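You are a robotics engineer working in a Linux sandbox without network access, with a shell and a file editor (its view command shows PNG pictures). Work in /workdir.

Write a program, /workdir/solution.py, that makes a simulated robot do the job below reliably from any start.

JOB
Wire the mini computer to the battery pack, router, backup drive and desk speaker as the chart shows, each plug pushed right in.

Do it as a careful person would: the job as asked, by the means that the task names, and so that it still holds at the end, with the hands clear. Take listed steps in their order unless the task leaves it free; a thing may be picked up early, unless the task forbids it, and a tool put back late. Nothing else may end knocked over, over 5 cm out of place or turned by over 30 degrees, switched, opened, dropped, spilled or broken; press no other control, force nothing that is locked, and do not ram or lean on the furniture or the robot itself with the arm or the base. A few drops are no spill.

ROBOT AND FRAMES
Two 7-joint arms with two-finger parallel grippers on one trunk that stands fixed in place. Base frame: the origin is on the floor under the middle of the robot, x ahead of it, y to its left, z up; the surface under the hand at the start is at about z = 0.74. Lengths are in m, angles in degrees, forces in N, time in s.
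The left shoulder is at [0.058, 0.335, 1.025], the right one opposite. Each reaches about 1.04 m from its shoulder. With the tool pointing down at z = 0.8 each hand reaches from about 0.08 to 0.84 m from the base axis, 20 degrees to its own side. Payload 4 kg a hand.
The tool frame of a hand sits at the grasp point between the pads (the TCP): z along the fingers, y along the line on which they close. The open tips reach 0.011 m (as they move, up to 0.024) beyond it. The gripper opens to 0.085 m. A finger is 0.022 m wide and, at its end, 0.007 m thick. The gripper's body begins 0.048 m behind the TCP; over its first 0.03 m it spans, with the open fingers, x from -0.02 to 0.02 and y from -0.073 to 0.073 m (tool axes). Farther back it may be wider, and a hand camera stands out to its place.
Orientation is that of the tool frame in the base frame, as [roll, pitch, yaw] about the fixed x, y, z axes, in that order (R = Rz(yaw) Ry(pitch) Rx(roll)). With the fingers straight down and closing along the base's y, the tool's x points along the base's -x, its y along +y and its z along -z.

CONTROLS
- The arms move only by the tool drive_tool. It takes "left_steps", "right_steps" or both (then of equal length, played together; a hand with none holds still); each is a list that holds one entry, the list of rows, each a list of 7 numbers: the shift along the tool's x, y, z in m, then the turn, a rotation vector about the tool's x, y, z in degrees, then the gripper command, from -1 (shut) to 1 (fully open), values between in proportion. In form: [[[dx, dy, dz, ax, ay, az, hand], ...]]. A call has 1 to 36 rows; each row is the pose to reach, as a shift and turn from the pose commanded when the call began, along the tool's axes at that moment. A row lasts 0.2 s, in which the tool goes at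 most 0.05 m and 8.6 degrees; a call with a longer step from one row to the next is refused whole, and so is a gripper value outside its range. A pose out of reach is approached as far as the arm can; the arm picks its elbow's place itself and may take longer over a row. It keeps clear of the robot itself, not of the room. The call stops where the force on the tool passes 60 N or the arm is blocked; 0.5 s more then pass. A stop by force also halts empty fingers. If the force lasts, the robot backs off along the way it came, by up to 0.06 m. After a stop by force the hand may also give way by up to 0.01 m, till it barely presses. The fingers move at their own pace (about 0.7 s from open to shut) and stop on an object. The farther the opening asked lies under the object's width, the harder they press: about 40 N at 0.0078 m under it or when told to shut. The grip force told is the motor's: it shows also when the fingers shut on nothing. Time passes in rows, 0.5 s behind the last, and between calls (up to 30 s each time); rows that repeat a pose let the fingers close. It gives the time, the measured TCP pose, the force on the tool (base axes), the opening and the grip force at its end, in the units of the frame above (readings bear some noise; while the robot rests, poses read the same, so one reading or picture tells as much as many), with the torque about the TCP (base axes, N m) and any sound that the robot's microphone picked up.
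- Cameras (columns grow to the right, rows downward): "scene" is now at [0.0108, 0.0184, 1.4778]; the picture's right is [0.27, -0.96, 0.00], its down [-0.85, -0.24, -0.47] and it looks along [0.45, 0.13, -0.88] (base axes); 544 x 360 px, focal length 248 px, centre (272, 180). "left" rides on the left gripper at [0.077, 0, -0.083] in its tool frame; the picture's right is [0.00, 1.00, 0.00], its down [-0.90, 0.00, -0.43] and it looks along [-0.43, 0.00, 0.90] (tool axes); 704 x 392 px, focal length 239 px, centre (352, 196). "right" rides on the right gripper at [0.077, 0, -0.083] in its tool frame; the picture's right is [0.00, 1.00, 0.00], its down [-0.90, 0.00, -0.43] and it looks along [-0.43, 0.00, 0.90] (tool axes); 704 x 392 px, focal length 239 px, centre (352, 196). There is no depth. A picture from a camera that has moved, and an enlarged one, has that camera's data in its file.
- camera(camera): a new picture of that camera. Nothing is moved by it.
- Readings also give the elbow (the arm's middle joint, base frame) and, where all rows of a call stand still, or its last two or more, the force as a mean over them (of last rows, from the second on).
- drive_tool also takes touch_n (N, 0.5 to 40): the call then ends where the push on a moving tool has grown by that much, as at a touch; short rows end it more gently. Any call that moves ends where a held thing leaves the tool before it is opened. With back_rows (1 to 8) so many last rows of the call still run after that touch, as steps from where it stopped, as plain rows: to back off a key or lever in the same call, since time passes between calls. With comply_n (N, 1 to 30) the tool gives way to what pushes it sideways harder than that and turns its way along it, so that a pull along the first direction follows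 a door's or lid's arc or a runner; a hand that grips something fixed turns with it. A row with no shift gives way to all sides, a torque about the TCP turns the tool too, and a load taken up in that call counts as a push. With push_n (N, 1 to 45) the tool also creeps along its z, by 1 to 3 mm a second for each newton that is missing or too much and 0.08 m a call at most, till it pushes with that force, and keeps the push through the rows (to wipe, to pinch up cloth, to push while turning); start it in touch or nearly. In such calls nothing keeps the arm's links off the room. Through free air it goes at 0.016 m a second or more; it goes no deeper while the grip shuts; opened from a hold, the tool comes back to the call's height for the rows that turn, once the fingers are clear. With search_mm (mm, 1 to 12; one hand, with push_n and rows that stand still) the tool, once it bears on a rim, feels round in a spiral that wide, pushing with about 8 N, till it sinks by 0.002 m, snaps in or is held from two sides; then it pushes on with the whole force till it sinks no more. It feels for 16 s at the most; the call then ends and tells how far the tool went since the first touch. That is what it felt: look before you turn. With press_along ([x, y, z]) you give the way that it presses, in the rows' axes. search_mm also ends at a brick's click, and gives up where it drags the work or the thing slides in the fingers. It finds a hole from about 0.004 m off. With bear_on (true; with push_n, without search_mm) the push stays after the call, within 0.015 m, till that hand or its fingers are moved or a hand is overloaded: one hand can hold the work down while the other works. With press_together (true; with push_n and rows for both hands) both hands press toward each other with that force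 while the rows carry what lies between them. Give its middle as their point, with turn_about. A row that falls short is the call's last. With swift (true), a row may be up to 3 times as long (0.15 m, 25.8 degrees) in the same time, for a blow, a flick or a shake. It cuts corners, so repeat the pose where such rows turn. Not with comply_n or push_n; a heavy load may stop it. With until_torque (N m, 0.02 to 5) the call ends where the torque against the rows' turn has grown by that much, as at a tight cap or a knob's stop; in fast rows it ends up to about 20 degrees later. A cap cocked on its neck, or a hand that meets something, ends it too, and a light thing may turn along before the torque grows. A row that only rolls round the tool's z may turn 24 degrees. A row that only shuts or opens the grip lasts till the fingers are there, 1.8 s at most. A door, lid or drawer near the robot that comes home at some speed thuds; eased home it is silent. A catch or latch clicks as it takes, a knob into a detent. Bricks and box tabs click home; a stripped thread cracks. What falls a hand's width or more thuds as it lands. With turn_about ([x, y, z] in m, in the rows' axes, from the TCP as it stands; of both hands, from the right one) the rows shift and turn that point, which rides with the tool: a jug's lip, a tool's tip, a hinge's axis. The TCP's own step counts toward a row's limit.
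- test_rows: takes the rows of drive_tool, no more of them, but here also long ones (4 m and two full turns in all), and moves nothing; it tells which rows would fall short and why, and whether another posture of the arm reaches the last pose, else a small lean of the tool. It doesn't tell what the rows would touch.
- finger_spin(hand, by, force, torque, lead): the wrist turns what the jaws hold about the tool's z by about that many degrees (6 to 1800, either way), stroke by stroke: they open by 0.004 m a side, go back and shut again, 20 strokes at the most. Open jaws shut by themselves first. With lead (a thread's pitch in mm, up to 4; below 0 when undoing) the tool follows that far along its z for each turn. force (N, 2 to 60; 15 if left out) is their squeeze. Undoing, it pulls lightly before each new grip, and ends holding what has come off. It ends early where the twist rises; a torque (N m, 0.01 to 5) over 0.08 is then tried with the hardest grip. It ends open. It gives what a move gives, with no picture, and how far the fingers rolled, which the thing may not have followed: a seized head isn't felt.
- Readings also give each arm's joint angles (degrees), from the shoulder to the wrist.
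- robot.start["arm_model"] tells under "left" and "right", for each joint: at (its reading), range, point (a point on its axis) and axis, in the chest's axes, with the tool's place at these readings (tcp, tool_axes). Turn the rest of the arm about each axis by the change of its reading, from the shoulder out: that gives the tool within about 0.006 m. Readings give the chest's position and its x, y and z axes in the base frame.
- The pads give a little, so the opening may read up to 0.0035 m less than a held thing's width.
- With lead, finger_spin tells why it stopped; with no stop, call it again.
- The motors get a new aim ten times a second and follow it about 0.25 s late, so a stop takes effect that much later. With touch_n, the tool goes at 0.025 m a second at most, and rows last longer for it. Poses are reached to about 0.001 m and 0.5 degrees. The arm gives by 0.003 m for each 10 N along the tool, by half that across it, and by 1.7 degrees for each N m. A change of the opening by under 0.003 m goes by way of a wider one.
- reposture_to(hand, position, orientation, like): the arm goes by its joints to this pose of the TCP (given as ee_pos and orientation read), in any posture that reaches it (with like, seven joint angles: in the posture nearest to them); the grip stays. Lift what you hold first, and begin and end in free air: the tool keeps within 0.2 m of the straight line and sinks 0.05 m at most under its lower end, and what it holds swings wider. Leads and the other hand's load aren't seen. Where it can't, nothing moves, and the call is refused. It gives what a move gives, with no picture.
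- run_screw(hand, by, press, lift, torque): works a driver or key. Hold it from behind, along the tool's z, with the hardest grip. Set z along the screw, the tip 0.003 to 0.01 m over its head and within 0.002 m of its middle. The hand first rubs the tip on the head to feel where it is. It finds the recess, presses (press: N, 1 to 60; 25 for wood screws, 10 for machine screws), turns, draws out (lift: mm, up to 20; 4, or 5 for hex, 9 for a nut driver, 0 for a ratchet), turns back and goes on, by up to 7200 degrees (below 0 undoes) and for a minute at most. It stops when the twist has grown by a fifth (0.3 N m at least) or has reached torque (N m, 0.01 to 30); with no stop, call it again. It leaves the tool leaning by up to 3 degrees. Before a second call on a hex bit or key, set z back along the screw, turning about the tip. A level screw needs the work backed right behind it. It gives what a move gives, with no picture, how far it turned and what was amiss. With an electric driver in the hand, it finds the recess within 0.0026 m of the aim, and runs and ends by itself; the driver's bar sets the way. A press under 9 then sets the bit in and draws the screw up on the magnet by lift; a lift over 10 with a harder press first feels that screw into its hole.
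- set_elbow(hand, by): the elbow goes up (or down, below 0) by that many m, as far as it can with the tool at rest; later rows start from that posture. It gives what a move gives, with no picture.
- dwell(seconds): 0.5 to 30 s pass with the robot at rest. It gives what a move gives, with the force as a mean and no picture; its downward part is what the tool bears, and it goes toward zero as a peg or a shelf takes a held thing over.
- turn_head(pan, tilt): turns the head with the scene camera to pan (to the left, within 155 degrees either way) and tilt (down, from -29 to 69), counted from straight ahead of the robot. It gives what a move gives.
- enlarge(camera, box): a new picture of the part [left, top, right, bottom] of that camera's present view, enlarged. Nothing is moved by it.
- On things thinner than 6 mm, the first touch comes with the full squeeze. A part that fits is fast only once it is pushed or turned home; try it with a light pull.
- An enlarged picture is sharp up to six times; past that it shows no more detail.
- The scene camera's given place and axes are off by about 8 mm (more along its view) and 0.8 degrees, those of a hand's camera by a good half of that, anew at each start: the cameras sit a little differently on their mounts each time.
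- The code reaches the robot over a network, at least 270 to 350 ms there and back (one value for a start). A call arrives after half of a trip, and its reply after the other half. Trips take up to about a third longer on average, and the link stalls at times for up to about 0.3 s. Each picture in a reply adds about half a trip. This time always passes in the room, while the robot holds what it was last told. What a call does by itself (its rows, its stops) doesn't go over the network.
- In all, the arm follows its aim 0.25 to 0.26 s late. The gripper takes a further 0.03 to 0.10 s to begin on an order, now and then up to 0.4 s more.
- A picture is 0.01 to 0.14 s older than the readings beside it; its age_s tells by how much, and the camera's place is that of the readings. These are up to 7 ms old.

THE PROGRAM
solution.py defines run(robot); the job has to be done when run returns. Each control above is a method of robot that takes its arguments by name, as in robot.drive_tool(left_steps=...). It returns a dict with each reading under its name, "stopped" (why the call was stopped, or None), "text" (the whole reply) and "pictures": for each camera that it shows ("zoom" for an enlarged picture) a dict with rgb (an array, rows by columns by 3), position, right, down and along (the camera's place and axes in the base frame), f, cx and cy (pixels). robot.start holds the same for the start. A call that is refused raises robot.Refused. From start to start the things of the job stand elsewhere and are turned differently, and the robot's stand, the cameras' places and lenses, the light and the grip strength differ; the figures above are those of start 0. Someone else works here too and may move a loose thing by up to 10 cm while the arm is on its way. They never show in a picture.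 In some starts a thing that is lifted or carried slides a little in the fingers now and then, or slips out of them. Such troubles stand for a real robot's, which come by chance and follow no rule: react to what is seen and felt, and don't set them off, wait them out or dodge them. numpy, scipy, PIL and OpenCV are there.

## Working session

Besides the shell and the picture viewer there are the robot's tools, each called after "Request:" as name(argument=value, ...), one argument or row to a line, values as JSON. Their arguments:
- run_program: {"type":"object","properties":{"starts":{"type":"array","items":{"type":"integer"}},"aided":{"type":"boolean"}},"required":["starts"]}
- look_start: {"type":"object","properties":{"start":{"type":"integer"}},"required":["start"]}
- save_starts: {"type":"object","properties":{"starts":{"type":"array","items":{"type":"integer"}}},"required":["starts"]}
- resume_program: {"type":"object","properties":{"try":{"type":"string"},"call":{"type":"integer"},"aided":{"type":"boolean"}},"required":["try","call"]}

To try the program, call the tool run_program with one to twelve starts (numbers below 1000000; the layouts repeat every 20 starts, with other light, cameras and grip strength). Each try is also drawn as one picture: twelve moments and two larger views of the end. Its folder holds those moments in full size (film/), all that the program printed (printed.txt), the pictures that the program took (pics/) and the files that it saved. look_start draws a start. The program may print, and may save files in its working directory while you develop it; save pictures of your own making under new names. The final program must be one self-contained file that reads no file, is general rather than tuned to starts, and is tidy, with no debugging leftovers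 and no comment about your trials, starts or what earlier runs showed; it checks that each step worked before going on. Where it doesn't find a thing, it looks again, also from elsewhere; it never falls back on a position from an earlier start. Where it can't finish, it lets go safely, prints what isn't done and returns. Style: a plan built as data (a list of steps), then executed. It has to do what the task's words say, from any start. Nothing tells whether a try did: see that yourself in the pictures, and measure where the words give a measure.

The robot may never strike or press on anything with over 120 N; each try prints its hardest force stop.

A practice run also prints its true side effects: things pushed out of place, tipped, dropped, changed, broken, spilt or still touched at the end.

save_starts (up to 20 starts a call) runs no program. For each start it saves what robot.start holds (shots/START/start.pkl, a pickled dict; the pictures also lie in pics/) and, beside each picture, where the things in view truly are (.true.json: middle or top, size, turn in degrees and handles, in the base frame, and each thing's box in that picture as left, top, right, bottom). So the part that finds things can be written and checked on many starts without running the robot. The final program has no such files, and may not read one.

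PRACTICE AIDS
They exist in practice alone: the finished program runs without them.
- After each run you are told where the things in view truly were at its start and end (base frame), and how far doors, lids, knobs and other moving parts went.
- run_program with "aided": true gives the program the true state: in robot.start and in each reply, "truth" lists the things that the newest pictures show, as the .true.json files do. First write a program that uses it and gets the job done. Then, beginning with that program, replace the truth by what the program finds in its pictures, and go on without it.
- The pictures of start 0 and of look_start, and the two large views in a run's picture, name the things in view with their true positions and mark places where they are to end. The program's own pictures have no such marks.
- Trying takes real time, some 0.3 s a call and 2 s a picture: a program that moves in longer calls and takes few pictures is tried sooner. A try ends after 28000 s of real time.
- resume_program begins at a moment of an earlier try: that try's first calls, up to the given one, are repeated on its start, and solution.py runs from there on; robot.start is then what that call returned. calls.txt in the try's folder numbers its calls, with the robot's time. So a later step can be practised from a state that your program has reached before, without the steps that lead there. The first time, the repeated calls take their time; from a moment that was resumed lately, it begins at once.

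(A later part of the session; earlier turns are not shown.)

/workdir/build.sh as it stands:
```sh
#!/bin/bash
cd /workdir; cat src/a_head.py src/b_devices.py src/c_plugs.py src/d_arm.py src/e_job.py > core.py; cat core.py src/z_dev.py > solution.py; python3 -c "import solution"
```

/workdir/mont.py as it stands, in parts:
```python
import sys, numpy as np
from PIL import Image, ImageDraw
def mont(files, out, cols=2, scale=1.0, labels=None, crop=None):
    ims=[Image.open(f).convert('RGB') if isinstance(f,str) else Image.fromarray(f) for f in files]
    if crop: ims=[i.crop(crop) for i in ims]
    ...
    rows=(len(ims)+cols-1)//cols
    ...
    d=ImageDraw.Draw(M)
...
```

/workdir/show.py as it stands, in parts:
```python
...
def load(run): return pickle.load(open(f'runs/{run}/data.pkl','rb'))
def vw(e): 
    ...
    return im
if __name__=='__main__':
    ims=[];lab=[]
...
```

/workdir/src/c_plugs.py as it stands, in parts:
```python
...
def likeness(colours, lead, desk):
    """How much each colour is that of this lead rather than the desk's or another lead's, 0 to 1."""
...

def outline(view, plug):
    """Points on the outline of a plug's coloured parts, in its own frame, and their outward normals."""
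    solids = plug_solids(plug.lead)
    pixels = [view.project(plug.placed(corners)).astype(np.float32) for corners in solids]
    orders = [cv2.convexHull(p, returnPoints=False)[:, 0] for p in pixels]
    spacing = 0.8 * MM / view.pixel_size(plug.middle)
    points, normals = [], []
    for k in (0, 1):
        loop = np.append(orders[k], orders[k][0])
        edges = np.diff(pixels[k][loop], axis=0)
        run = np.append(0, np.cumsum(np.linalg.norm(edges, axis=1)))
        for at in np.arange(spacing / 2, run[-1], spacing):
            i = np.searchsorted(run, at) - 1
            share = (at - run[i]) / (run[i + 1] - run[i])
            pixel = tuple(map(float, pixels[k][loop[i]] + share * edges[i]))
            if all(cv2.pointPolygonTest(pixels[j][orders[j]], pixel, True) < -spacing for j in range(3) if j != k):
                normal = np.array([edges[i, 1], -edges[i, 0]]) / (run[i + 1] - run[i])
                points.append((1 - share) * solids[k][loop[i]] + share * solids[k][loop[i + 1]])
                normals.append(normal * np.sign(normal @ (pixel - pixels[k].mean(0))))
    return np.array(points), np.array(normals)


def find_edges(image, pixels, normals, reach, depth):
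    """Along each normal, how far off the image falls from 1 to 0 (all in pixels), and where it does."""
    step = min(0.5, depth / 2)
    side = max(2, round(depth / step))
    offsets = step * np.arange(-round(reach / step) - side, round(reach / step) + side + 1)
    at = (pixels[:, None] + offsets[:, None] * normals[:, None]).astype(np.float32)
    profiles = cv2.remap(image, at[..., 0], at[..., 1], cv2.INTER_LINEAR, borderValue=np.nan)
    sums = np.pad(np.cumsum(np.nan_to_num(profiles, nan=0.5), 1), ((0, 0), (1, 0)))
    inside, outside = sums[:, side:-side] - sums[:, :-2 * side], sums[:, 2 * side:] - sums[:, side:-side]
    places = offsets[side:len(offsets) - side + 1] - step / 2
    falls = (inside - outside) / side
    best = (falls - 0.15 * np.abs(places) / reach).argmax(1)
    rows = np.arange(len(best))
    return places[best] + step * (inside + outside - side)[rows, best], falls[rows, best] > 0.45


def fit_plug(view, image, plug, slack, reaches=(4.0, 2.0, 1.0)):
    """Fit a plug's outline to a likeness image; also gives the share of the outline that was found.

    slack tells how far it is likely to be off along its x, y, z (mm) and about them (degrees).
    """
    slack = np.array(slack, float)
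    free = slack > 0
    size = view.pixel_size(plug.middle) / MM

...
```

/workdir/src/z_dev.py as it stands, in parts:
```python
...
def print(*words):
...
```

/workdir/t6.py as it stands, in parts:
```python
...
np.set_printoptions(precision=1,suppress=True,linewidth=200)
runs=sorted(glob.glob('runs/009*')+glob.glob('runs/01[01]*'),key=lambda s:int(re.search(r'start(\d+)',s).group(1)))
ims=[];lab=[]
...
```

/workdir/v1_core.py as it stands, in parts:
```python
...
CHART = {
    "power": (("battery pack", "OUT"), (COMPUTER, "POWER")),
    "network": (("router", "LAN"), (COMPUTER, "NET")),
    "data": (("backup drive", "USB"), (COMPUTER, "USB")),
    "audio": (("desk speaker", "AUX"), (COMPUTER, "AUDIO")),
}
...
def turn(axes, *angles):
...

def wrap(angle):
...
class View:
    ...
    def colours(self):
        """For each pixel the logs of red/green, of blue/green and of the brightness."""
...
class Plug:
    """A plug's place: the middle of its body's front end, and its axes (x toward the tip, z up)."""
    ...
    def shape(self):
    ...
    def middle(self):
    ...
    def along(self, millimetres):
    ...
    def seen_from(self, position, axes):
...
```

View /workdir/v/s.png

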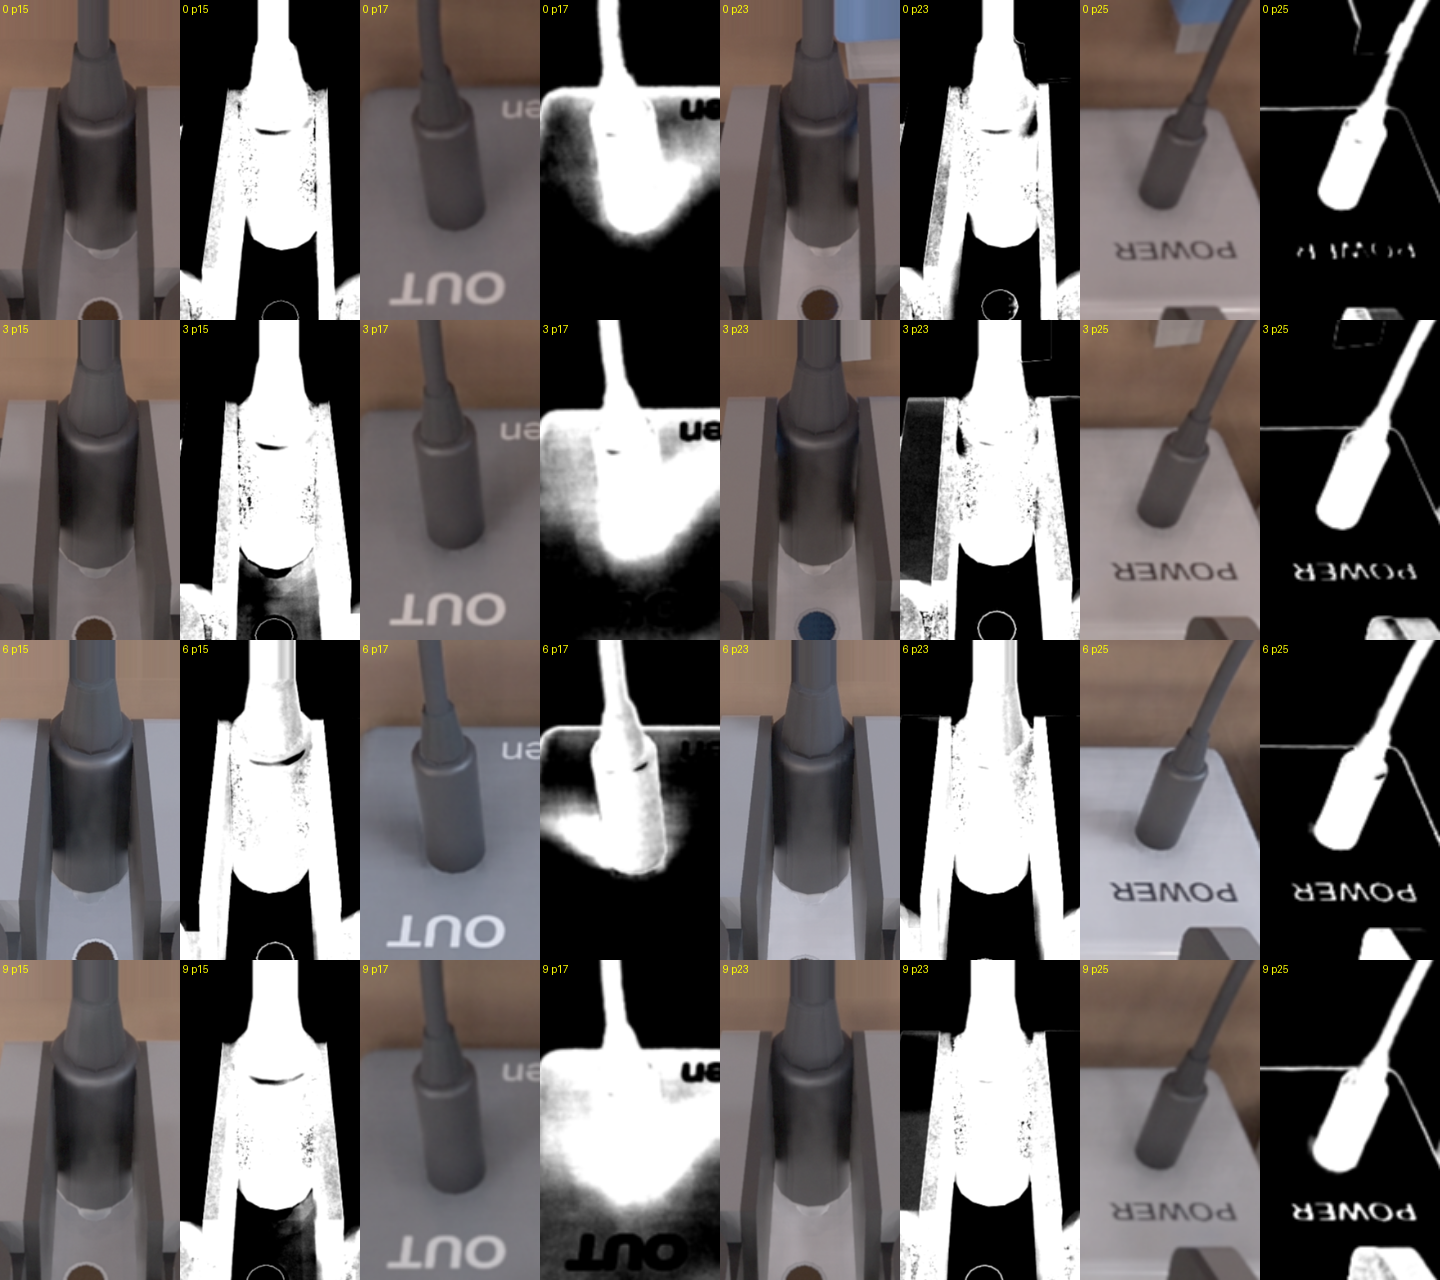

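```bash
cd /workdir; python3 - <<'E'
s=open('src/c_plugs.py').read()
old=s[s.index('def find_edges'):s.index('def fit_plug')]
new='''def find_edges(image, pixels, normals, reach, depth):
    """Along each normal, how far off the image falls most (all in pixels), and whether it falls enough."""
    step = min(0.5, depth / 2)
    side = max(2, round(depth / step))
    offsets = step * np.arange(-round(reach / step) - side - 1, round(reach / step) + side + 2)
    at = (pixels[:, None] + offsets[:, None] * normals[:, None]).astype(np.float32)
    profiles = cv2.remap(image, at[..., 0], at[..., 1], cv2.INTER_LINEAR, borderMode=cv2.BORDER_REPLICATE)
    falls = ndimage.correlate1d(profiles, np.sign(np.arange(side, -side - 1, -1)) / side)[:, side:-side]
    places = offsets[side:-side]
    best = 1 + (np.minimum(falls, 1 + 0.05 * falls) - 0.15 * np.abs(places) / reach)[:, 1:-1].argmax(1)
    before, fall, after = (falls[np.arange(len(best)), best + k] for k in (-1, 0, 1))
    return places[best] + step * np.clip((after - before) / np.maximum(2 * (2 * fall - before - after), 1e-6), -1, 1), fall > 0.45


'''
s=s.replace(old,new)
s=s.replace('''def outline(view, plug):''','''def edge_image(view, lead, desk):
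    """An image that falls by about 1 across the outline of a lead's plug, also in front of a dark device."""
    image = likeness(view.colours, lead, desk)
    return image - view.colours[..., 2] / 0.3 if lead == "power" else image


def outline(view, plug):''')
open('src/c_plugs.py','w').write(s)
E
./build.sh
cat > t7.py <<'E'
from show import *
import glob,re,collections
from multiprocessing import Pool
np.set_printoptions(precision=1,suppress=True,linewidth=200)
runs=sorted(glob.glob('runs/009*')+glob.glob('runs/01[01]*'),key=lambda s:int(re.search(r'start(\d+)',s).group(1)))
def err(e,p):
    T=[t for t in e['truth'] if t['name']==p.lead+' plug']; s=p.shape; c=p.along((s.tip-s.body-s.sleeve)/2)
    if not T: return np.full(5,np.nan)
    t=min(T,key=lambda t:np.linalg.norm(t['centre']-c))
    return np.array([*((t['centre']-c)@turn('z',p.yaw)*1e3),wrap(t['yaw']+90-p.yaw),t['tilt']-90-p.pitch])
def job(r):
    D=load(r[5:]); out=[]
    for k,e in enumerate(D):
        for tag,slack in (('before',(4,1,2,0,4,1)),('RESULT',(6,1.5,0.5,0,1,4))):
            if any(n.startswith(tag) for n in e['notes']):
                p=Plug(*e['plugs'][0]); v=vw(e)
                q,sh=fit_plug(v,edge_image(v,p.lead,e['desk']),p,slack,(6,3,1.5,1))
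                d=q.seen_from(p.nose,p.axes)
                out.append((tag,p.lead,r[5:],k,sh,err(e,p),err(e,q),np.array([*d.nose*1e3,d.yaw,d.pitch]),(d.middle[0]*1e3+p.shape.body/2)))
    return out
if __name__=='__main__':
    R=sum(Pool(2).map(job,runs),[]); pickle.dump(R,open('t7.pkl','wb'))
    for tag in ('before','RESULT'):
        for lead in CHART:
            S=[x for x in R if x[0]==tag and x[1]==lead]; G=[x for x in S if np.nanmax(np.abs(x[5][:3]))<2.1]
            sh=np.array([x[4] for x in G]); ch=np.array([x[7] for x in G])
            print(tag,lead,len(G),'share min/med %.2f %.2f'%(sh.min(),np.median(sh)),'change mean',ch.mean(0),'sd',ch.std(0),'max',np.abs(ch).max(0))
            for x in S:
                if np.nanmax(np.abs(x[5][:3]))>=2.1 or abs(x[5][4])>2.5 or np.abs(x[7][:3]).max()>2.2: print('    ',x[2],x[3],'%.2f'%x[4],'true-held',x[5],'fit-held',x[7],'true-fit',x[6])
E
time python3 t7.py
```

```text
before power 39 share min/med 0.61 0.84 change mean [ 0.9  0.6 -0.6 -0.2  1.8] sd [7.6 0.7 4.4 1.6 6.5] max [19.1  3.  11.2  4.9 17.6]
     010_start0 15 0.61 true-held [-0.9  0.3  0.5  0.5  0.3] fit-held [-16.5   0.1   9.7  -4.2 -12.1] true-fit [ 15.1   0.3 -12.2   4.7  12.4]
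     010_start0 23 0.83 true-held [-0.8 -0.1 -0.3  0.  -0.2] fit-held [-12.8   3.    7.4   2.   -8.8] true-fit [11.8 -3.  -9.8 -2.   8.6]
     009_start1 15 0.90 true-held [-0.4  0.   0.5  0.  -0. ] fit-held [ 5.1  0.5 -2.8 -0.4  5.4] true-fit [-5.5 -0.5  4.6  0.4 -5.4]
     009_start1 23 0.91 true-held [-0.7 -0.1  0.4 -0.  -0. ] fit-held [ 6.8  0.6 -3.4 -0.2  6.1] true-fit [-7.6 -0.8  5.3  0.2 -6.1]
     010_start2 15 0.82 true-held [-1.1  0.2  0.5  0.2  0.1] fit-held [ 4.2  0.6 -1.8  0.2  4.9] true-fit [-5.3 -0.3  3.5  0.  -4.8]
     010_start2 23 0.83 true-held [-1.1 -0.   0.7  0.6 -0.1] fit-held [ 3.5  0.4 -1.7  0.   4. ] true-fit [-4.6 -0.4  3.4  0.6 -4.1]
     009_start3 15 0.90 true-held [-0.5  0.5 -0.1 -0.6 -0. ] fit-held [ 6.1  0.9 -3.3 -0.5  6.4] true-fit [-6.7 -0.6  4.8 -0.2 -6.4]
     009_start3 23 0.82 true-held [-0.5 -0.5  0.4  0.  -0.2] fit-held [-18.2  -1.   10.   -4.  -12.1] true-fit [ 17.4   0.8 -12.5   4.   11.9]
     010_start4 15 0.80 true-held [-0.6  0.2 -0.2  0.  -0.1] fit-held [ 3.1  1.3 -1.8  0.2  2.9] true-fit [-3.7 -1.   2.3 -0.2 -3. ]
     010_start4 23 0.81 true-held [-0.6  0.2 -0.4 -0.4  0.1] fit-held [ 2.9  0.9 -1.5 -0.4  3.3] true-fit [-3.5 -0.8  1.9  0.  -3.2]
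     011_start5 15 0.85 true-held [-1.9 -0.4  0.1  0.2 -0. ] fit-held [ 4.3 -0.8 -3.2 -0.4  4.9] true-fit [-6.2  0.3  4.4  0.5 -4.9]
     011_start5 23 0.71 true-held [-2.  -0.2  0.6  0.4 -0. ] fit-held [-16.8   1.3   9.6   4.9 -11. ] true-fit [ 14.4  -1.5 -11.6  -4.5  10.9]
     010_start6 15 0.85 true-held [-0.   0.4  0.7  0.3  0. ] fit-held [ 2.8  0.1 -1.3 -0.4  5.2] true-fit [-2.9  0.2  3.2  0.7 -5.2]
     010_start6 23 0.91 true-held [ 0.3  0.1  0.7 -0.3 -0.1] fit-held [ 4.7  0.1 -2.  -0.5  5. ] true-fit [-4.4 -0.1  3.9  0.2 -5.1]
     011_start7 15 0.81 true-held [-1.8  0.5 -0.2 -0.2  0.3] fit-held [ 4.6  1.8 -3.  -0.   4.8] true-fit [-6.4 -1.3  4.1 -0.2 -4.5]
     011_start7 23 0.82 true-held [-0.2  0.3 -0.1  0.1 -0.1] fit-held [ 5.8  1.8 -3.5 -0.4  4.7] true-fit [-6.  -1.6  4.5  0.5 -4.8]
     010_start9 15 0.86 true-held [-0.6  0.3 -0.2  0.2 -0. ] fit-held [ 4.5  0.5 -3.  -0.2  4.2] true-fit [-5.1 -0.2  3.8  0.3 -4.2]
     010_start9 23 0.90 true-held [-0.5  0.2  0.4 -0.2 -0.1] fit-held [ 6.   0.3 -3.8 -0.   6.6] true-fit [-6.6 -0.1  5.8 -0.2 -6.7]
     010_start10 15 0.90 true-held [-0.2  0.  -0.3  0.7  0.8] fit-held [ 6.5  0.5 -3.7  0.2  7.9] true-fit [-6.9 -0.4  5.2  0.5 -7.1]
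     010_start10 23 0.85 true-held [ 0.1 -0.3  0.  -0.1  0.1] fit-held [ 2.7  0.5 -1.8  0.1  2.9] true-fit [-2.7 -0.8  2.5 -0.2 -2.8]
     011_start11 15 0.86 true-held [-2.6  0.  -0.1  0.1  0.9] fit-held [ 2.  -0.3 -1.6  0.5  2. ] true-fit [-4.5  0.4  2.  -0.4 -1.1]
     011_start11 23 0.65 true-held [-2.1  0.6 -0.   0.  -0. ] fit-held [-15.3   0.9   8.7   3.5 -14.7] true-fit [ 12.7  -0.3 -12.2  -3.5  14.7]
     011_start12 15 0.82 true-held [-1.2  0.6  0.3  0.4  0.1] fit-held [ 4.2  0.2 -2.3 -0.6  5.6] true-fit [-5.5  0.2  4.   1.  -5.5]
     011_start12 23 0.84 true-held [-1.  -0.  -0.5  0.4 -0.1] fit-held [ 4.4  0.1 -2.8 -0.3  4.9] true-fit [-5.4 -0.2  3.5  0.7 -5. ]
     011_start13 15 0.83 true-held [-1.2  0.1 -0.2 -0.2 -0.3] fit-held [ 4.3  1.7 -2.6 -0.4  4.5] true-fit [-5.6 -1.7  3.4  0.2 -4.8]
     011_start13 23 0.85 true-held [-0.6 -0.   1.   0.  -0.2] fit-held [ 5.6  1.4 -2.4 -0.6  5.2] true-fit [-6.2 -1.6  4.7  0.6 -5.4]
     011_start14 15 0.85 true-held [-1.9  0.4  0.2  0.  -0.1] fit-held [ 2.2  0.7 -1.9 -0.1  1.7] true-fit [-4.1 -0.3  2.5  0.2 -1.8]
     011_start14 23 0.84 true-held [-0.8 -0.4  0.4  0.6  0.1] fit-held [ 2.9  0.8 -1.5 -0.2  2.1] true-fit [-3.7 -1.2  2.4  0.8 -2. ]
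     011_start15 15 0.84 true-held [-0.7  0.1 -0.   0.  -0. ] fit-held [ 2.6  0.8 -1.6  0.   3.4] true-fit [-3.3 -0.7  2.4  0.  -3.4]
     011_start15 23 0.83 true-held [-0.4  0.2  0.   0.1  0.1] fit-held [ 2.9  0.6 -2.1 -0.2  3.7] true-fit [-3.2 -0.5  3.   0.3 -3.6]
     010_start16 15 0.86 true-held [-1.6  0.2 -0.  -0.1 -0. ] fit-held [ 4.6 -0.7 -2.9  0.1  5.8] true-fit [-6.2  0.9  4.3 -0.2 -5.8]
     010_start16 23 0.86 true-held [-1.7  0.1  0.  -0.3  0.2] fit-held [ 3.3 -0.2 -2.5 -0.1  3.7] true-fit [-5.   0.3  3.4 -0.3 -3.5]
     011_start17 15 0.92 true-held [-0.5 -0.2 -0.4 -0.7 -0.1] fit-held [ 5.4  0.1 -2.9 -0.8  7.1] true-fit [-5.9 -0.5  4.3  0.2 -7.2]
     011_start17 23 0.88 true-held [ 0.6 -0.1 -0.  -0.1 -1. ] fit-held [ 6.1  0.2 -4.1 -0.1  4.5] true-fit [-5.6 -0.3  5.2 -0.  -5.5]
     011_start18 15 0.83 true-held [-0.4  0.4  0.4  0.4  0.1] fit-held [ 4.3  0.9 -2.6 -0.   6.3] true-fit [-4.8 -0.5  4.6  0.5 -6.2]
     011_start18 23 0.63 true-held [-0.4  0.5  0.3  0.1  0. ] fit-held [-19.1  -0.2  11.2  -4.7 -17.6] true-fit [ 18.    1.1 -15.1   4.7  17.6]
     010_start19 15 0.86 true-held [-1.7 -0.1  0.1 -0.4 -0.1] fit-held [ 2.8  0.5 -2.1 -0.   1.9] true-fit [-4.5 -0.6  2.6 -0.4 -2. ]
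     010_start19 23 0.86 true-held [-1.5 -0.2 -0.1  0.1 -0.1] fit-held [ 3.3  0.6 -2.1 -0.   3.4] true-fit [-4.8 -0.8  2.8  0.1 -3.5]
before network 32 share min/med 0.57 0.98 change mean [ 3.1  0.5 -1.8 -0.1  1.9] sd [1.1 0.6 0.7 0.2 1.4] max [5.  1.8 3.2 0.5 3.8]
     010_start0 31 0.98 true-held [-0.7 -0.2 -0.1  0.5  0.2] fit-held [ 4.   1.5 -1.5  0.5  3.8] true-fit [-4.8 -1.6  2.2  0.1 -3.6]
     010_start0 39 0.66 true-held [-0.9  0.4  0.3 -0.   0.2] fit-held [ 3.4  1.4 -2.1 -0.1  1.8] true-fit [-4.2 -1.   2.9  0.  -1.6]
     009_start1 31 0.92 true-held [ 0.2  0.2  0.4 -0.  -0.1] fit-held [ 3.4  0.6 -1.6 -0.3  2.5] true-fit [-3.2 -0.5  2.4  0.3 -2.6]
     009_start1 39 1.00 true-held [ 1.1 -0.2  0.7  0.1 -0. ] fit-held [ 4.4  0.2 -1.9 -0.5  2.2] true-fit [-3.3 -0.5  3.1  0.5 -2.2]
     010_start2 31 0.91 true-held [ 0.1  0.1  1.  -0.2 -0.4] fit-held [ 2.6  0.4 -0.6  0.4  1.4] true-fit [-2.5 -0.2  1.8 -0.6 -1.8]
     010_start2 39 0.91 true-held [-1.   0.2 -0.1  0.  -0. ] fit-held [ 2.5  0.6 -1.5  0.2  1.5] true-fit [-3.5 -0.4  1.7 -0.2 -1.5]
     009_start3 31 1.00 true-held [ 0.1  0.4 -0.1 -0.7  0. ] fit-held [ 4.   1.  -2.5 -0.2  2.3] true-fit [-3.8 -0.7  2.8 -0.5 -2.3]
     009_start3 39 0.69 true-held [ 0.4 -0.4 -0.4 -0.1 -3. ] fit-held [ 3.5  0.7 -3.2 -0.3 -1. ] true-fit [-3.1 -1.2  2.6  0.2 -2. ]
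     010_start4 31 1.00 true-held [-0.7 -0.8  0.9 -0.5  0.1] fit-held [ 4.1  0.7 -2.1 -0.4  2.4] true-fit [-4.8 -1.6  3.5 -0.1 -2.3]
     010_start4 39 1.00 true-held [-0.2  0.2  0.6  0.2 -0.1] fit-held [ 4.7  1.2 -2.5 -0.3  3.3] true-fit [-5.  -1.1  3.7  0.5 -3.4]
     011_start5 31 0.98 true-held [ 0.1 -0.2 -0.1  0.2 -0.2] fit-held [ 4.4 -0.6 -2.3  0.1  2.8] true-fit [-4.3  0.4  2.7  0.2 -3. ]
     011_start7 31 1.00 true-held [-2.9  0.2  0.4 -0.3 -0. ] fit-held [ 2.7  1.5 -2.9 -0.1  3.3] true-fit [-5.6 -1.3  3.9 -0.2 -3.3]
     011_start7 39 1.00 true-held [-7.2  0.1  1.3 -0.9  4.1] fit-held [-4.1  1.3  0.4 -0.1  5.1] true-fit [-3.1 -1.1  1.9 -0.8 -1. ]
     011_start8 31 0.95 true-held [ 0.1  0.3 -0.1  0.3  0.2] fit-held [ 3.4  0.2 -1.8 -0.3  2.4] true-fit [-3.3  0.1  2.2  0.6 -2.2]
     011_start8 39 0.86 true-held [ 0.3  0.3  0.8 -0.2  0.3] fit-held [ 3.   0.1 -1.7  0.   1.9] true-fit [-2.8  0.2  2.8 -0.2 -1.6]
     010_start9 31 1.00 true-held [-2.6  0.3  0.  -0.  -0. ] fit-held [ 1.4  0.6 -2.6  0.   3.1] true-fit [-4.1 -0.2  3.2 -0.1 -3.1]
     010_start9 39 1.00 true-held [-0.1  0.1  0.   0.4  0.1] fit-held [ 3.8  0.5 -2.1 -0.1  3.3] true-fit [-3.9 -0.4  2.8  0.4 -3.2]
     010_start10 39 1.00 true-held [ 6.3  0.4  2.3 -0.6  4.1] fit-held [ 7.1  0.4  1.7 -0.3  4.7] true-fit [-0.9 -0.1  1.6 -0.3 -0.6]
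     011_start11 39 0.99 true-held [-1.4 -0.3  0.7  0.2  0.8] fit-held [ 2.9 -0.4 -1.5  0.   1.4] true-fit [-4.4  0.   2.4  0.2 -0.6]
     011_start12 31 1.00 true-held [-0.4  0.5  0.2  0.2 -0.1] fit-held [ 3.9  0.4 -2.1 -0.2  2.8] true-fit [-4.3  0.   2.8  0.3 -2.9]
     011_start12 39 0.70 true-held [-2.2 -0.1  0.1  0.  -0.1] fit-held [ 0.9 -0.  -1.4 -0.2  0.2] true-fit [-3.  -0.1  1.5  0.3 -0.3]
     011_start13 31 0.99 true-held [-2.6 -0.2  0.2  0.1 -0. ] fit-held [ 1.5  1.6 -1.9 -0.5  2.3] true-fit [-4.  -2.   2.6  0.6 -2.3]
     011_start13 39 0.94 true-held [-1.9  0.2 -0.2  0.3 -0.1] fit-held [ 2.9  1.8 -2.5 -0.2  2.6] true-fit [-4.9 -1.6  2.8  0.5 -2.7]
     011_start14 31 0.99 true-held [-1.  -0.2 -0.5  0.5 -0.3] fit-held [ 2.3  1.  -1.6 -0.   0.8] true-fit [-3.3 -1.2  1.3  0.5 -1.1]
     011_start15 31 1.00 true-held [-0.6  0.3  0.   0.   0.1] fit-held [ 2.7  0.8 -2.  -0.1  2.6] true-fit [-3.3 -0.5  2.5  0.1 -2.5]
     011_start15 39 1.00 true-held [ 0.  -0.3  0.3  0.1 -0.2] fit-held [ 3.2  0.6 -1.8 -0.2  2.5] true-fit [-3.2 -0.9  2.6  0.3 -2.7]
     010_start16 31 1.00 true-held [-2.1 -0.3 -0.2  0.  -0.1] fit-held [ 2.3 -0.7 -2.4  0.   3.3] true-fit [-4.4  0.4  2.8 -0.  -3.4]
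     010_start16 39 1.00 true-held [0.1 0.4 0.7 0.6 0.2] fit-held [ 5.  -0.3 -2.4  0.   3.8] true-fit [-4.9  0.7  3.9  0.5 -3.6]
     011_start17 31 1.00 true-held [-0.4 -0.1 -0.4  0.3 -0.2] fit-held [ 3.2  0.5 -2.2 -0.1  2.5] true-fit [-3.6 -0.6  2.3  0.4 -2.7]
     011_start17 39 0.78 true-held [0.2 0.4 0.1 0.2 0.2] fit-held [ 3.7  0.2 -1.7 -0.2  2.4] true-fit [-3.5  0.1  2.4  0.4 -2.2]
     011_start18 31 0.98 true-held [ 1.1 -0.1  0.3  0.4 -0. ] fit-held [ 4.   1.  -1.8  0.1  3.2] true-fit [-2.9 -1.   2.7  0.3 -3.2]
     011_start18 39 0.71 true-held [ 0.1  0.5  0.2 -0.1  0.1] fit-held [ 2.9  1.5 -2.1 -0.   1.3] true-fit [-2.8 -1.   2.6 -0.1 -1.2]
     010_start19 31 1.00 true-held [-3.3  0.4  0.2 -0.1 -0.1] fit-held [ 0.4  0.4 -1.4 -0.3  0.8] true-fit [-3.7 -0.   1.7  0.1 -0.9]
before data 41 share min/med 0.66 0.76 change mean [-0.3  0.6  0.4  0.4  0.2] sd [1.  0.7 0.7 1.5 1. ] max [2.6 2.4 2.  4.8 2.5]
     010_start0 55 0.66 true-held [-0.6 -0.3  0.8  0.2 -0.1] fit-held [-2.3  1.7  2.   0.1 -0.9] true-fit [ 1.7 -2.  -1.4  0.1  0.8]
     009_start3 47 0.66 true-held [-0.8 -0.6  0.3  0.5  0.1] fit-held [-2.6  0.4  1.5  1.1 -1. ] true-fit [ 1.8 -0.8 -1.5 -0.6  1.1]
     009_start3 55 0.71 true-held [ 0.3 -0.3 -0.6  0.7  2.8] fit-held [-1.7 -0.   1.5  0.2  1.2] true-fit [ 2.  -0.2 -1.9  0.6  1.6]
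     011_start11 47 0.78 true-held [-0.8  0.2 -0.6  0.2  2.8] fit-held [-0.7  0.6  0.6  0.3  1.8] true-fit [-0.1 -0.3 -0.8 -0.2  1. ]
     011_start11 55 0.73 true-held [-0.7  0.2  0.6 -0.1  0.1] fit-held [-0.3  2.4  0.7  3.9  0.1] true-fit [-0.5 -1.3 -0.1 -4.   0. ]
before audio 37 share min/med 0.61 0.93 change mean [ 1.1  0.6 -0.7  0.4  0.3] sd [1.2 0.8 0.8 0.7 1. ] max [5.  1.9 3.  2.8 3.3]
     009_start1 71 0.91 true-held [ 0.5 -0.3  0.4  0.4 -0.2] fit-held [ 3.5  1.6 -2.6  0.8  2.5] true-fit [-3.1 -1.6  3.5 -0.4 -2.7]
     010_start2 71 0.90 true-held [-0.2  0.6  0.8  0.2  0.3] fit-held [ 2.7  0.8 -1.   0.3  2.4] true-fit [-3.  -0.1  2.3 -0.1 -2.1]
     011_start5 72 1.00 true-held [-0.2 -0.1  0.8  0.1  1. ] fit-held [ 2.6 -0.3 -0.6 -0.4  2.6] true-fit [-2.8  0.1  2.   0.4 -1.6]
     010_start9 63 0.61 true-held [ 1.3  0.3  0.5  0.3 -0. ] fit-held [ 2.8  1.8 -2.   2.8  1.5] true-fit [-1.5 -0.8  2.9 -2.5 -1.5]
     010_start9 71 0.65 true-held [ 1.3 -0.3 -0.3  1.3  0.8] fit-held [ 3.9  1.5 -3.   1.9  1.4] true-fit [-2.7 -1.3  2.9 -0.6 -0.6]
     010_start10 71 0.97 true-held [ 3.4 -0.6 -0.2  1.4 -9.2] fit-held [ 5.2 -1.  -4.8 -2.5 -8.3] true-fit [-1.9 -0.3  2.7  3.9 -0.9]
     011_start17 71 0.99 true-held [ 0.3 -0.2  0.6  0.3 -0.2] fit-held [ 5.  -0.7 -2.7 -0.3  3.3] true-fit [-4.7  0.4  4.   0.6 -3.5]
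RESULT power 39 share min/med 0.95 1.00 change mean [ 3.   0.3 -1.8 -0.4  0.4] sd [1.  0.8 0.8 0.6 0.4] max [5.9 2.1 4.2 2.3 1.9]
     010_start0 17 1.00 true-held [-0.5 -1.9  0.  -0.3  0. ] fit-held [ 2.4 -0.5 -1.  -0.4  0.2] true-fit [-2.9 -1.5  1.   0.1 -0.2]
     010_start0 25 1.00 true-held [ 0.3 -1.2  0.  -0.8 -1. ] fit-held [ 5.9  2.1 -4.2 -1.7  0.2] true-fit [-5.5 -3.9  4.3  0.9 -1.2]
     009_start1 17 1.00 true-held [-0.  -0.   1.   0.1 -2. ] fit-held [ 2.7 -0.4 -0.9  0.4  0.1] true-fit [-2.8  0.5  1.9 -0.4 -2.1]
     009_start1 25 1.00 true-held [ 0.9  0.1  0.  -0.1 -1. ] fit-held [ 4.1  1.3 -2.3 -1.2  0.2] true-fit [-3.1 -1.6  2.4  1.1 -1.2]
     010_start2 25 1.00 true-held [ 1.1 -0.1  0.  -0.2  0. ] fit-held [ 4.8  1.4 -3.  -0.8  0.2] true-fit [-3.7 -1.8  3.   0.6 -0.2]
     009_start3 17 0.99 true-held [ 0.2 -1.2  0.   0.3 -1. ] fit-held [ 3.1 -0.4 -2.2  0.   0.2] true-fit [-2.9 -0.8  2.2  0.2 -1.2]
     009_start3 25 1.00 true-held [-0.5 -1.1  0.   0.3 -1. ] fit-held [ 3.4  1.5 -3.  -1.   0.2] true-fit [-3.8 -2.9  3.   1.4 -1.2]
     010_start4 17 0.99 true-held [ 0.6 -0.4 -1.  -0.3  2. ] fit-held [ 2.9 -0.4 -1.8 -0.8  1.3] true-fit [-2.3 -0.3  1.1  0.5  0.7]
     010_start4 25 1.00 true-held [-1.1 -0.4  0.   0.   0. ] fit-held [ 2.7  1.3 -2.1 -1.1  0.2] true-fit [-3.8 -2.   2.2  1.1 -0.2]
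     011_start5 25 1.00 true-held [-0.5  0.6  0.  -0.6  0. ] fit-held [ 3.   0.8 -2.  -0.3  0.3] true-fit [-3.6 -0.3  2.  -0.3 -0.3]
     010_start6 25 1.00 true-held [ 0.5 -0.6  0.  -0.1  1. ] fit-held [ 2.3  0.7 -1.6 -0.1  0.4] true-fit [-1.8 -1.3  1.7  0.   0.6]
     011_start7 17 0.99 true-held [ 0.5 -1.6  0.  -0.1  0. ] fit-held [ 3.4 -0.4 -1.5 -0.6  0.5] true-fit [-2.9 -1.4  1.7  0.5 -0.5]
     011_start7 25 1.00 true-held [-2.2 -1.7  0.  -0.6  0. ] fit-held [ 1.1  0.4 -0.9 -0.7  0.2] true-fit [-3.2 -2.3  1.   0.1 -0.2]
     011_start8 17 1.00 true-held [ 1.4 -0.2  0.   0.3 -1. ] fit-held [ 4.5 -0.2 -2.4  0.2  0.2] true-fit [-3.   0.1  2.4  0.2 -1.2]
     011_start8 25 1.00 true-held [ 0.3 -0.2  0.  -0.4  0. ] fit-held [ 3.1  0.9 -1.9 -0.4  0.2] true-fit [-2.9 -1.2  2.   0.  -0.2]
     010_start9 17 1.00 true-held [ 0.5 -1.   0.  -0.4  0. ] fit-held [ 3.9 -0.4 -2.1 -0.1  0.5] true-fit [-3.4 -0.6  2.2 -0.3 -0.5]
     010_start9 25 1.00 true-held [-0.7 -0.5  0.   0.1  0. ] fit-held [ 3.5  1.3 -2.6 -0.5  0.1] true-fit [-4.2 -2.   2.6  0.6 -0.1]
     010_start10 25 1.00 true-held [ 1.3 -0.2  0.   0.2  1. ] fit-held [ 2.3  0.4 -1.1 -0.3  0.3] true-fit [-1.  -0.7  1.1  0.5  0.7]
     011_start11 17 0.99 true-held [-2.1  0.3  0.   0.   0. ] fit-held [ 2.8 -0.4 -2.2  0.1  1.1] true-fit [-4.9  0.7  2.5 -0.1 -1.1]
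     011_start11 25 1.00 true-held [-1.5 -0.1  0.  -0.1 -1. ] fit-held [ 3.   1.4 -2.4 -1.1  0.1] true-fit [-4.4 -1.9  2.4  1.1 -1.1]
     011_start12 25 1.00 true-held [-1.1 -0.6  0.   0.4  0. ] fit-held [ 2.7  0.7 -1.5 -0.1  0.2] true-fit [-3.8 -1.4  1.5  0.5 -0.2]
     011_start13 17 1.00 true-held [-0.1 -1.4  0.  -0.1  0. ] fit-held [ 2.4 -0.3 -1.3 -0.1  0.3] true-fit [-2.5 -1.1  1.3  0.  -0.3]
     011_start13 25 1.00 true-held [-1.4 -1.1  1.  -0.1 -3. ] fit-held [ 4.6  1.6 -3.1 -2.3 -0.1] true-fit [-5.8 -3.5  4.1  2.3 -2.9]
     011_start14 17 1.00 true-held [-0.7 -0.6 -1.   0.1  2. ] fit-held [ 3.4 -0.6 -2.  -0.1  1.9] true-fit [-4.1 -0.1  1.5  0.2  0.1]
     011_start14 25 1.00 true-held [-1.1 -0.2  0.  -0.5  0. ] fit-held [ 4.3  1.6 -3.2 -1.   0.1] true-fit [-5.3 -2.1  3.2  0.5 -0.1]
     011_start15 17 0.97 true-held [-0.4 -0.8  0.   0.4  0. ] fit-held [ 3.8 -0.6 -2.8  0.2  0.4] true-fit [-4.2 -0.1  2.9  0.2 -0.4]
     011_start15 25 1.00 true-held [-0.3 -0.3  0.   0.2  0. ] fit-held [ 2.5  0.6 -1.3 -0.8  0.2] true-fit [-2.7 -1.2  1.4  1.  -0.2]
     010_start16 17 0.99 true-held [-0.2  0.5  0.  -0.7  0. ] fit-held [ 3.  -0.3 -1.4 -0.3  0.4] true-fit [-3.2  0.7  1.5 -0.4 -0.4]
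     010_start16 25 1.00 true-held [-0.4  0.9  0.  -0.5  0. ] fit-held [ 2.2  0.3 -0.8 -0.6  0.3] true-fit [-2.6  0.4  0.8  0.1 -0.3]
     011_start17 17 1.00 true-held [-0.2 -0.   1.   0.3 -2. ] fit-held [ 2.5 -0.5 -1.6  0.5  0. ] true-fit [-2.7  0.6  2.6 -0.2 -2. ]
     011_start17 25 1.00 true-held [ 1.3 -0.3  0.  -0.1  1. ] fit-held [ 2.8  0.6 -1.6 -0.5  0.2] true-fit [-1.5 -1.   1.6  0.5  0.8]
     011_start18 17 1.00 true-held [ 1.2 -0.7  1.   0.3 -2. ] fit-held [ 2.7 -0.4 -1.1  0.   0.1] true-fit [-1.6 -0.3  2.2  0.2 -2.1]
     011_start18 25 1.00 true-held [ 1.1 -0.5  0.  -0.1  0. ] fit-held [ 2.7  0.3 -1.2 -0.7  0.2] true-fit [-1.6 -1.   1.3  0.7 -0.2]
     010_start19 17 0.98 true-held [-0.1 -0.6 -1.  -0.5  3. ] fit-held [ 2.5 -0.5 -1.5 -0.2  1.8] true-fit [-2.6 -0.2  1.  -0.2  1.2]
     010_start19 25 1.00 true-held [ 0.2  0.3 -1.  -1.2  2. ] fit-held [ 4.3  1.5 -3.1 -0.8  0.8] true-fit [-4.1 -1.5  2.3 -0.4  1.2]
RESULT network 37 share min/med 0.86 1.00 change mean [ 3.2 -0.  -2.6 -1.1  1.8] sd [1.8 0.8 1.4 1.6 1.6] max [7.  1.5 5.3 6.5 7.2]
     010_start0 41 0.93 true-held [-0.9 -0.6  0.  -1.6  0. ] fit-held [ 4.4 -0.9 -3.5 -1.2  1.7] true-fit [-5.3  0.   3.9 -0.5 -1.7]
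     009_start1 33 1.00 true-held [-0.5  0.8  0.  -3.6  0. ] fit-held [ 4.6 -0.7 -3.5 -3.4  2.2] true-fit [-5.2  0.4  3.9 -0.2 -2.2]
     009_start1 41 1.00 true-held [ 0.7 -0.6  0.  -0.2  0. ] fit-held [ 2.6  0.6 -1.7 -0.3  0.6] true-fit [-1.9 -1.3  1.8  0.2 -0.6]
     009_start3 33 1.00 true-held [-1.1 -1.5  0.  -0.7 -1. ] fit-held [ 3.8  1.2 -3.6 -0.8  1.9] true-fit [-4.9 -2.9  4.   0.1 -2.9]
     009_start3 41 0.86 true-held [-0.1 -0.   1.  -1.1 -2. ] fit-held [ 6.9 -1.3 -5.2 -1.2  1.2] true-fit [-7.   0.9  6.5  0.  -3.2]
     010_start4 33 1.00 true-held [-0.2 -0.1  0.  -1.4  0. ] fit-held [ 7.  -1.  -5.3 -1.1  2.8] true-fit [-7.3  0.6  5.8 -0.3 -2.8]
     010_start4 41 1.00 true-held [-1.2 -0.5  0.  -0.9  0. ] fit-held [ 4.2  1.5 -3.8 -0.8  1.9] true-fit [-5.4 -2.2  4.2 -0.1 -1.9]
     011_start5 33 0.94 true-held [-10.5  -2.3  -2.    6.6   5. ] fit-held [-8.1 -1.1 -2.1  7.2  0. ] true-fit [-2.4  0.5  0.1 -0.5  5. ]
     010_start6 33 1.00 true-held [-0.3  1.5  0.  -3.9  0. ] fit-held [ 3.5 -0.3 -3.  -3.6  1.1] true-fit [-3.9  0.8  3.3 -0.4 -1.1]
     011_start7 33 1.00 true-held [-0.6 -1.6  0.  -0.6 -1. ] fit-held [ 4.4  1.  -3.4 -0.8  0.7] true-fit [-5.  -2.9  3.5  0.2 -1.7]
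     011_start7 41 0.88 true-held [-1.7 -0.2 -1.  -2.4  2. ] fit-held [ 5.1 -1.2 -4.4 -2.2  7.2] true-fit [-7.   0.3  4.9 -0.2 -5.2]
     011_start8 41 1.00 true-held [-0.6  0.8  0.  -2.8  0. ] fit-held [ 3.  -0.2 -2.8 -2.4  2.7] true-fit [-3.7  0.4  3.3 -0.4 -2.7]
     010_start9 33 1.00 true-held [-1.2 -0.3  0.  -0.  -1. ] fit-held [ 4.3  1.5 -3.8 -0.5  2.6] true-fit [-5.5 -1.9  4.4  0.4 -3.6]
     010_start9 41 0.87 true-held [-0.6  0.2 -1.  -2.4  2. ] fit-held [ 6.4 -1.3 -5.3 -2.6  6. ] true-fit [-7.2  0.7  5.5  0.1 -4. ]
     011_start11 33 1.00 true-held [-2.5  1.1  0.  -3.  -1. ] fit-held [ 2.8 -0.3 -2.8 -2.9  2.2] true-fit [-5.4  0.6  3.2 -0.1 -3.2]
     011_start11 41 0.92 true-held [-2.  -0.1  0.  -0.1  0. ] fit-held [ 2.2  0.7 -1.9 -0.3  1.6] true-fit [-4.2 -0.9  2.2  0.2 -1.6]
     011_start12 33 1.00 true-held [-0.5 -0.6  0.   0.4 -1. ] fit-held [ 2.9  0.6 -2.2 -0.2  0.8] true-fit [-3.4 -1.3  2.3  0.6 -1.8]
     011_start12 41 1.00 true-held [-0.9  1.3  0.  -3.4  0. ] fit-held [ 4.  -0.8 -3.4 -3.6  1.5] true-fit [-5.   1.   3.7  0.2 -1.5]
     011_start13 41 1.00 true-held [-0.6 -0.6  0.  -0.1  0. ] fit-held [ 4.3 -0.4 -3.2 -0.4  1.4] true-fit [-4.9 -0.3  3.5  0.3 -1.4]
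     011_start14 41 1.00 true-held [-1.2  0.1  0.  -2.8  1. ] fit-held [ 5.1 -1.  -4.1 -2.4  3.8] true-fit [-6.4  0.3  4.9 -0.4 -2.8]
     011_start15 33 1.00 true-held [-0.7 -0.   0.  -2.3  0. ] fit-held [ 5.4 -1.  -4.4 -2.1  3.4] true-fit [-6.2  0.3  5.1 -0.2 -3.4]
     011_start15 41 1.00 true-held [ 0.4 -1.3  0.   0.1  0. ] fit-held [ 2.5  0.4 -1.6 -0.   0.6] true-fit [-2.1 -1.7  1.7  0.2 -0.6]
     010_start16 33 0.88 true-held [-0.4  0.4  0.   0.1  0. ] fit-held [ 5.1 -1.  -3.5 -0.3  3.3] true-fit [-5.5  1.3  4.1  0.4 -3.3]
     011_start17 33 1.00 true-held [-0.5  0.5  0.  -3.   0. ] fit-held [ 4.1 -0.6 -3.4 -3.4  1.4] true-fit [-4.6  0.2  3.7  0.4 -1.4]
     011_start17 41 0.87 true-held [-1.6  1.5  1.  -6.  -3. ] fit-held [ 0.8  1.  -1.2 -6.5 -1.2] true-fit [-2.4 -1.   2.   0.6 -1.8]
     011_start18 33 1.00 true-held [-0.4  0.3  0.  -2.7  0. ] fit-held [ 3.2 -0.6 -2.6 -2.9  1.9] true-fit [-3.7  0.1  3.   0.3 -1.9]
     011_start18 41 0.99 true-held [-0.6 -1.2  0.   1.9  1. ] fit-held [ 1.8  0.6 -2.2  2.1  2.1] true-fit [-2.4 -1.3  2.6 -0.1 -1.1]
     010_start19 41 1.00 true-held [-1.2 -0.3 -1.  -0.1  1. ] fit-held [ 3.9 -0.8 -3.2  0.   4.4] true-fit [-5.2  0.5  3.1 -0.2 -3.4]
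RESULT data 39 share min/med 0.29 0.96 change mean [-6.6 -0.   5.7  0.1 -0.1] sd [5.1 0.3 4.5 0.5 1.1] max [15.7  1.4 12.7  1.5  4. ]
     010_start0 49 0.98 true-held [-0.  -1.   1.   0.3 -2. ] fit-held [-2.7  0.1  2.8  0.1 -1.2] true-fit [ 2.6 -1.2 -2.1  0.2 -0.8]
     010_start0 57 0.46 true-held [ 0.3 -1.1  0.   0.6 -1. ] fit-held [-13.   -0.5  12.   -1.1   0. ] true-fit [ 13.3  -0.7 -12.    1.6  -1. ]
     010_start2 57 0.91 true-held [-0.3 -0.1  0.  -0.3 -1. ] fit-held [-10.3   0.1   9.4  -0.2  -1.4] true-fit [ 9.9 -0.1 -9.7 -0.1  0.4]
     009_start3 49 0.53 true-held [-1.2  0.2  0.  -0.4 -1. ] fit-held [-9.7 -0.2  8.8 -0.2  0. ] true-fit [ 8.5  0.4 -8.8 -0.2 -1. ]
     009_start3 57 1.00 true-held [-0.  -0.6 -1.  -0.2  2. ] fit-held [-4.9  0.1  4.3  0.2  2.2] true-fit [ 4.9 -0.6 -4.8 -0.3 -0.2]
     010_start4 49 1.00 true-held [ 0.3 -0.9  0.   0.  -1. ] fit-held [-2.9  0.1  2.9  0.1 -0.6] true-fit [ 3.2 -1.  -3.1 -0.1 -0.4]
     010_start4 57 0.57 true-held [-0.8 -0.3  0.   0.   0. ] fit-held [-13.3  -0.3  11.8  -0.2   0. ] true-fit [ 12.5  -0.  -11.8   0.2  -0. ]
     011_start5 50 0.73 true-held [-1.5  0.2  0.   0.   0. ] fit-held [-13.4   0.2  12.3  -0.1  -0.2] true-fit [ 11.9  -0.  -12.4   0.1   0.2]
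     011_start5 58 0.96 true-held [-1.7 -0.4  0.   0.   0. ] fit-held [-3.2 -0.   2.9 -0.1 -0.1] true-fit [ 1.5 -0.4 -2.9  0.1  0.1]
     010_start6 57 0.88 true-held [ 0.1  0.1  0.  -0.1  0. ] fit-held [-11.5  -0.3  10.1  -0.2  -1.4] true-fit [ 11.7   0.4 -10.5   0.1   1.4]
     011_start7 49 0.64 true-held [-1.2 -1.   0.  -0.3  0. ] fit-held [-13.5  -0.4  12.   -0.2  -0.2] true-fit [ 12.3  -0.6 -12.1  -0.1   0.2]
     011_start7 57 0.99 true-held [-0.2 -0.6  0.   0.3  0. ] fit-held [-3.9  0.   3.7  0.4 -0.2] true-fit [ 3.8 -0.6 -3.8 -0.1  0.2]
     011_start8 57 0.61 true-held [0.3 1.5 0.  0.1 0. ] fit-held [-11.9   0.   10.7  -0.3   0.1] true-fit [ 12.2   1.5 -10.7   0.5  -0.1]
     010_start9 49 0.99 true-held [-0.4  0.5  0.  -0.   0. ] fit-held [-4.  -0.   3.4  0.6 -0. ] true-fit [ 3.6  0.6 -3.4 -0.6  0. ]
     010_start9 57 0.97 true-held [-0.7 -0.7  0.  -0.   0. ] fit-held [-15.7  -0.8  11.8   0.5  -4. ] true-fit [ 15.    0.1 -12.7  -0.5   4. ]
     010_start10 57 0.66 true-held [ 1.  -0.5  0.   0.6  0. ] fit-held [-12.4   0.1  11.1   0.7  -0. ] true-fit [ 13.4  -0.6 -11.1  -0.1   0. ]
     011_start11 49 0.99 true-held [-1.1 -0.2 -1.   0.   2. ] fit-held [-2.8  0.2  2.2  0.4  2. ] true-fit [ 1.7 -0.3 -2.8 -0.3 -0. ]
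     011_start11 57 0.47 true-held [-1.5 -0.7  0.   0.  -1. ] fit-held [-12.   -0.3  10.5  -0.9   0. ] true-fit [ 10.5  -0.4 -10.5   1.   -1. ]
     011_start12 57 0.88 true-held [-1.2 -1.1  0.   1.2  1. ] fit-held [-13.3  -0.8  11.5   1.2   0.1] true-fit [ 12.   -0.2 -11.5  -0.    0.9]
     011_start13 49 0.30 true-held [-10.3   4.4 -35.    6.    0. ] fit-held [-2.7  2.5  0.4 -2.8  1.2] true-fit [ -7.7   0.9 -35.1   8.8  -1.2]
     011_start13 61 0.82 true-held [ 0.5 -0.5  0.   0.3 -1. ] fit-held [-9.3  0.2  8.6 -0.1 -0.4] true-fit [ 9.7 -0.6 -8.6  0.4 -0.6]
     011_start13 69 1.00 true-held [-0.2 -1.2  0.  -0.4  0. ] fit-held [-2.2  0.1  1.5 -0.2 -0.3] true-fit [ 2.  -1.3 -1.6 -0.1  0.3]
     011_start14 57 0.63 true-held [-1.  -0.6  0.   0.3 -1. ] fit-held [-11.1   0.4   9.5   0.1  -1.3] true-fit [10.  -1.  -9.8  0.2  0.3]
     011_start15 57 0.29 true-held [0.1 0.1 0.  0.5 0. ] fit-held [-7.2  0.3  4.6  0.7  0.1] true-fit [ 7.2 -0.2 -4.6 -0.2 -0.1]
     010_start16 49 0.58 true-held [-2.  -0.4  0.   0.8  0. ] fit-held [-10.8  -0.1   9.    0.1   0. ] true-fit [ 8.8 -0.3 -9.   0.7 -0. ]
     011_start17 57 0.81 true-held [-1.1  0.4  0.  -0.1  0. ] fit-held [-13.9  -0.3  12.7   0.1  -0.1] true-fit [ 12.8   0.6 -12.7  -0.1   0.1]
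     011_start18 57 0.75 true-held [ 0.4 -0.7  0.   0.2 -1. ] fit-held [-11.3  -0.1  10.1   0.1  -0.7] true-fit [ 11.7  -0.7 -10.3   0.2  -0.3]
     010_start19 49 0.28 true-held [-2.7 -0.7  0.   0.7  0. ] fit-held [-3.7  1.   2.   3.2  0.5] true-fit [ 1.  -1.  -1.8 -2.6 -0.5]
RESULT audio 31 share min/med 0.99 1.00 change mean [ 0.8 -0.2 -0.2  0.1 -0.2] sd [1.  0.3 0.7 0.3 0.2] max [4.2 1.1 2.5 0.8 0.6]
     009_start3 73 1.00 true-held [ 1.4 -0.6  0.   0.9  0. ] fit-held [ 2.5 -0.7 -1.5  0.7 -0.3] true-fit [-1.1  0.3  1.4  0.2  0.3]
     010_start4 73 1.00 true-held [ 2.3 -0.8  0.   0.   1. ] fit-held [ 1.4 -0.  -0.3 -0.2 -0.2] true-fit [ 0.9 -0.8  0.2  0.2  1.2]
     011_start8 73 1.00 true-held [2.3 0.6 0.  0.1 0. ] fit-held [ 2.2 -0.4 -0.7  0.2 -0.5] true-fit [ 0.1  1.   0.6 -0.1  0.5]
     010_start9 65 1.00 true-held [ 2.4  0.4  0.   0.2 -1. ] fit-held [ 1.2  0.   0.2 -0.3 -0. ] true-fit [ 1.2  0.3 -0.2  0.6 -1. ]
     010_start9 73 1.00 true-held [2.6 0.5 0.  0.  1. ] fit-held [ 1.5 -0.2 -0.3  0.3 -0.3] true-fit [ 1.2  0.7  0.3 -0.2  1.3]
     010_start10 73 0.00 true-held [-10.9   1.6 -34.   36.2   0. ] fit-held [ 0.  0.  0. -0.  0.] true-fit [-10.9   1.6 -34.   36.2   0. ]
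     010_start10 81 1.00 true-held [ 2.9 -0.7  0.   0.4  0. ] fit-held [ 1.9 -0.2 -0.5  0.1 -0.7] true-fit [ 1.  -0.4  0.3  0.3  0.7]
     011_start13 77 1.00 true-held [ 2.1 -0.4  0.   0.3  0. ] fit-held [ 1.1  0.1  0.3 -0.4 -0.2] true-fit [ 1.1 -0.6 -0.4  0.7  0.2]
     010_start16 73 1.00 true-held [0.4 0.2 0.  0.4 0. ] fit-held [ 4.2 -1.1 -2.5 -0.1 -0.2] true-fit [-3.8  1.3  2.4  0.5  0.2]
real	0m26.635s
user	0m42.173s
sys	0m5.937s
```

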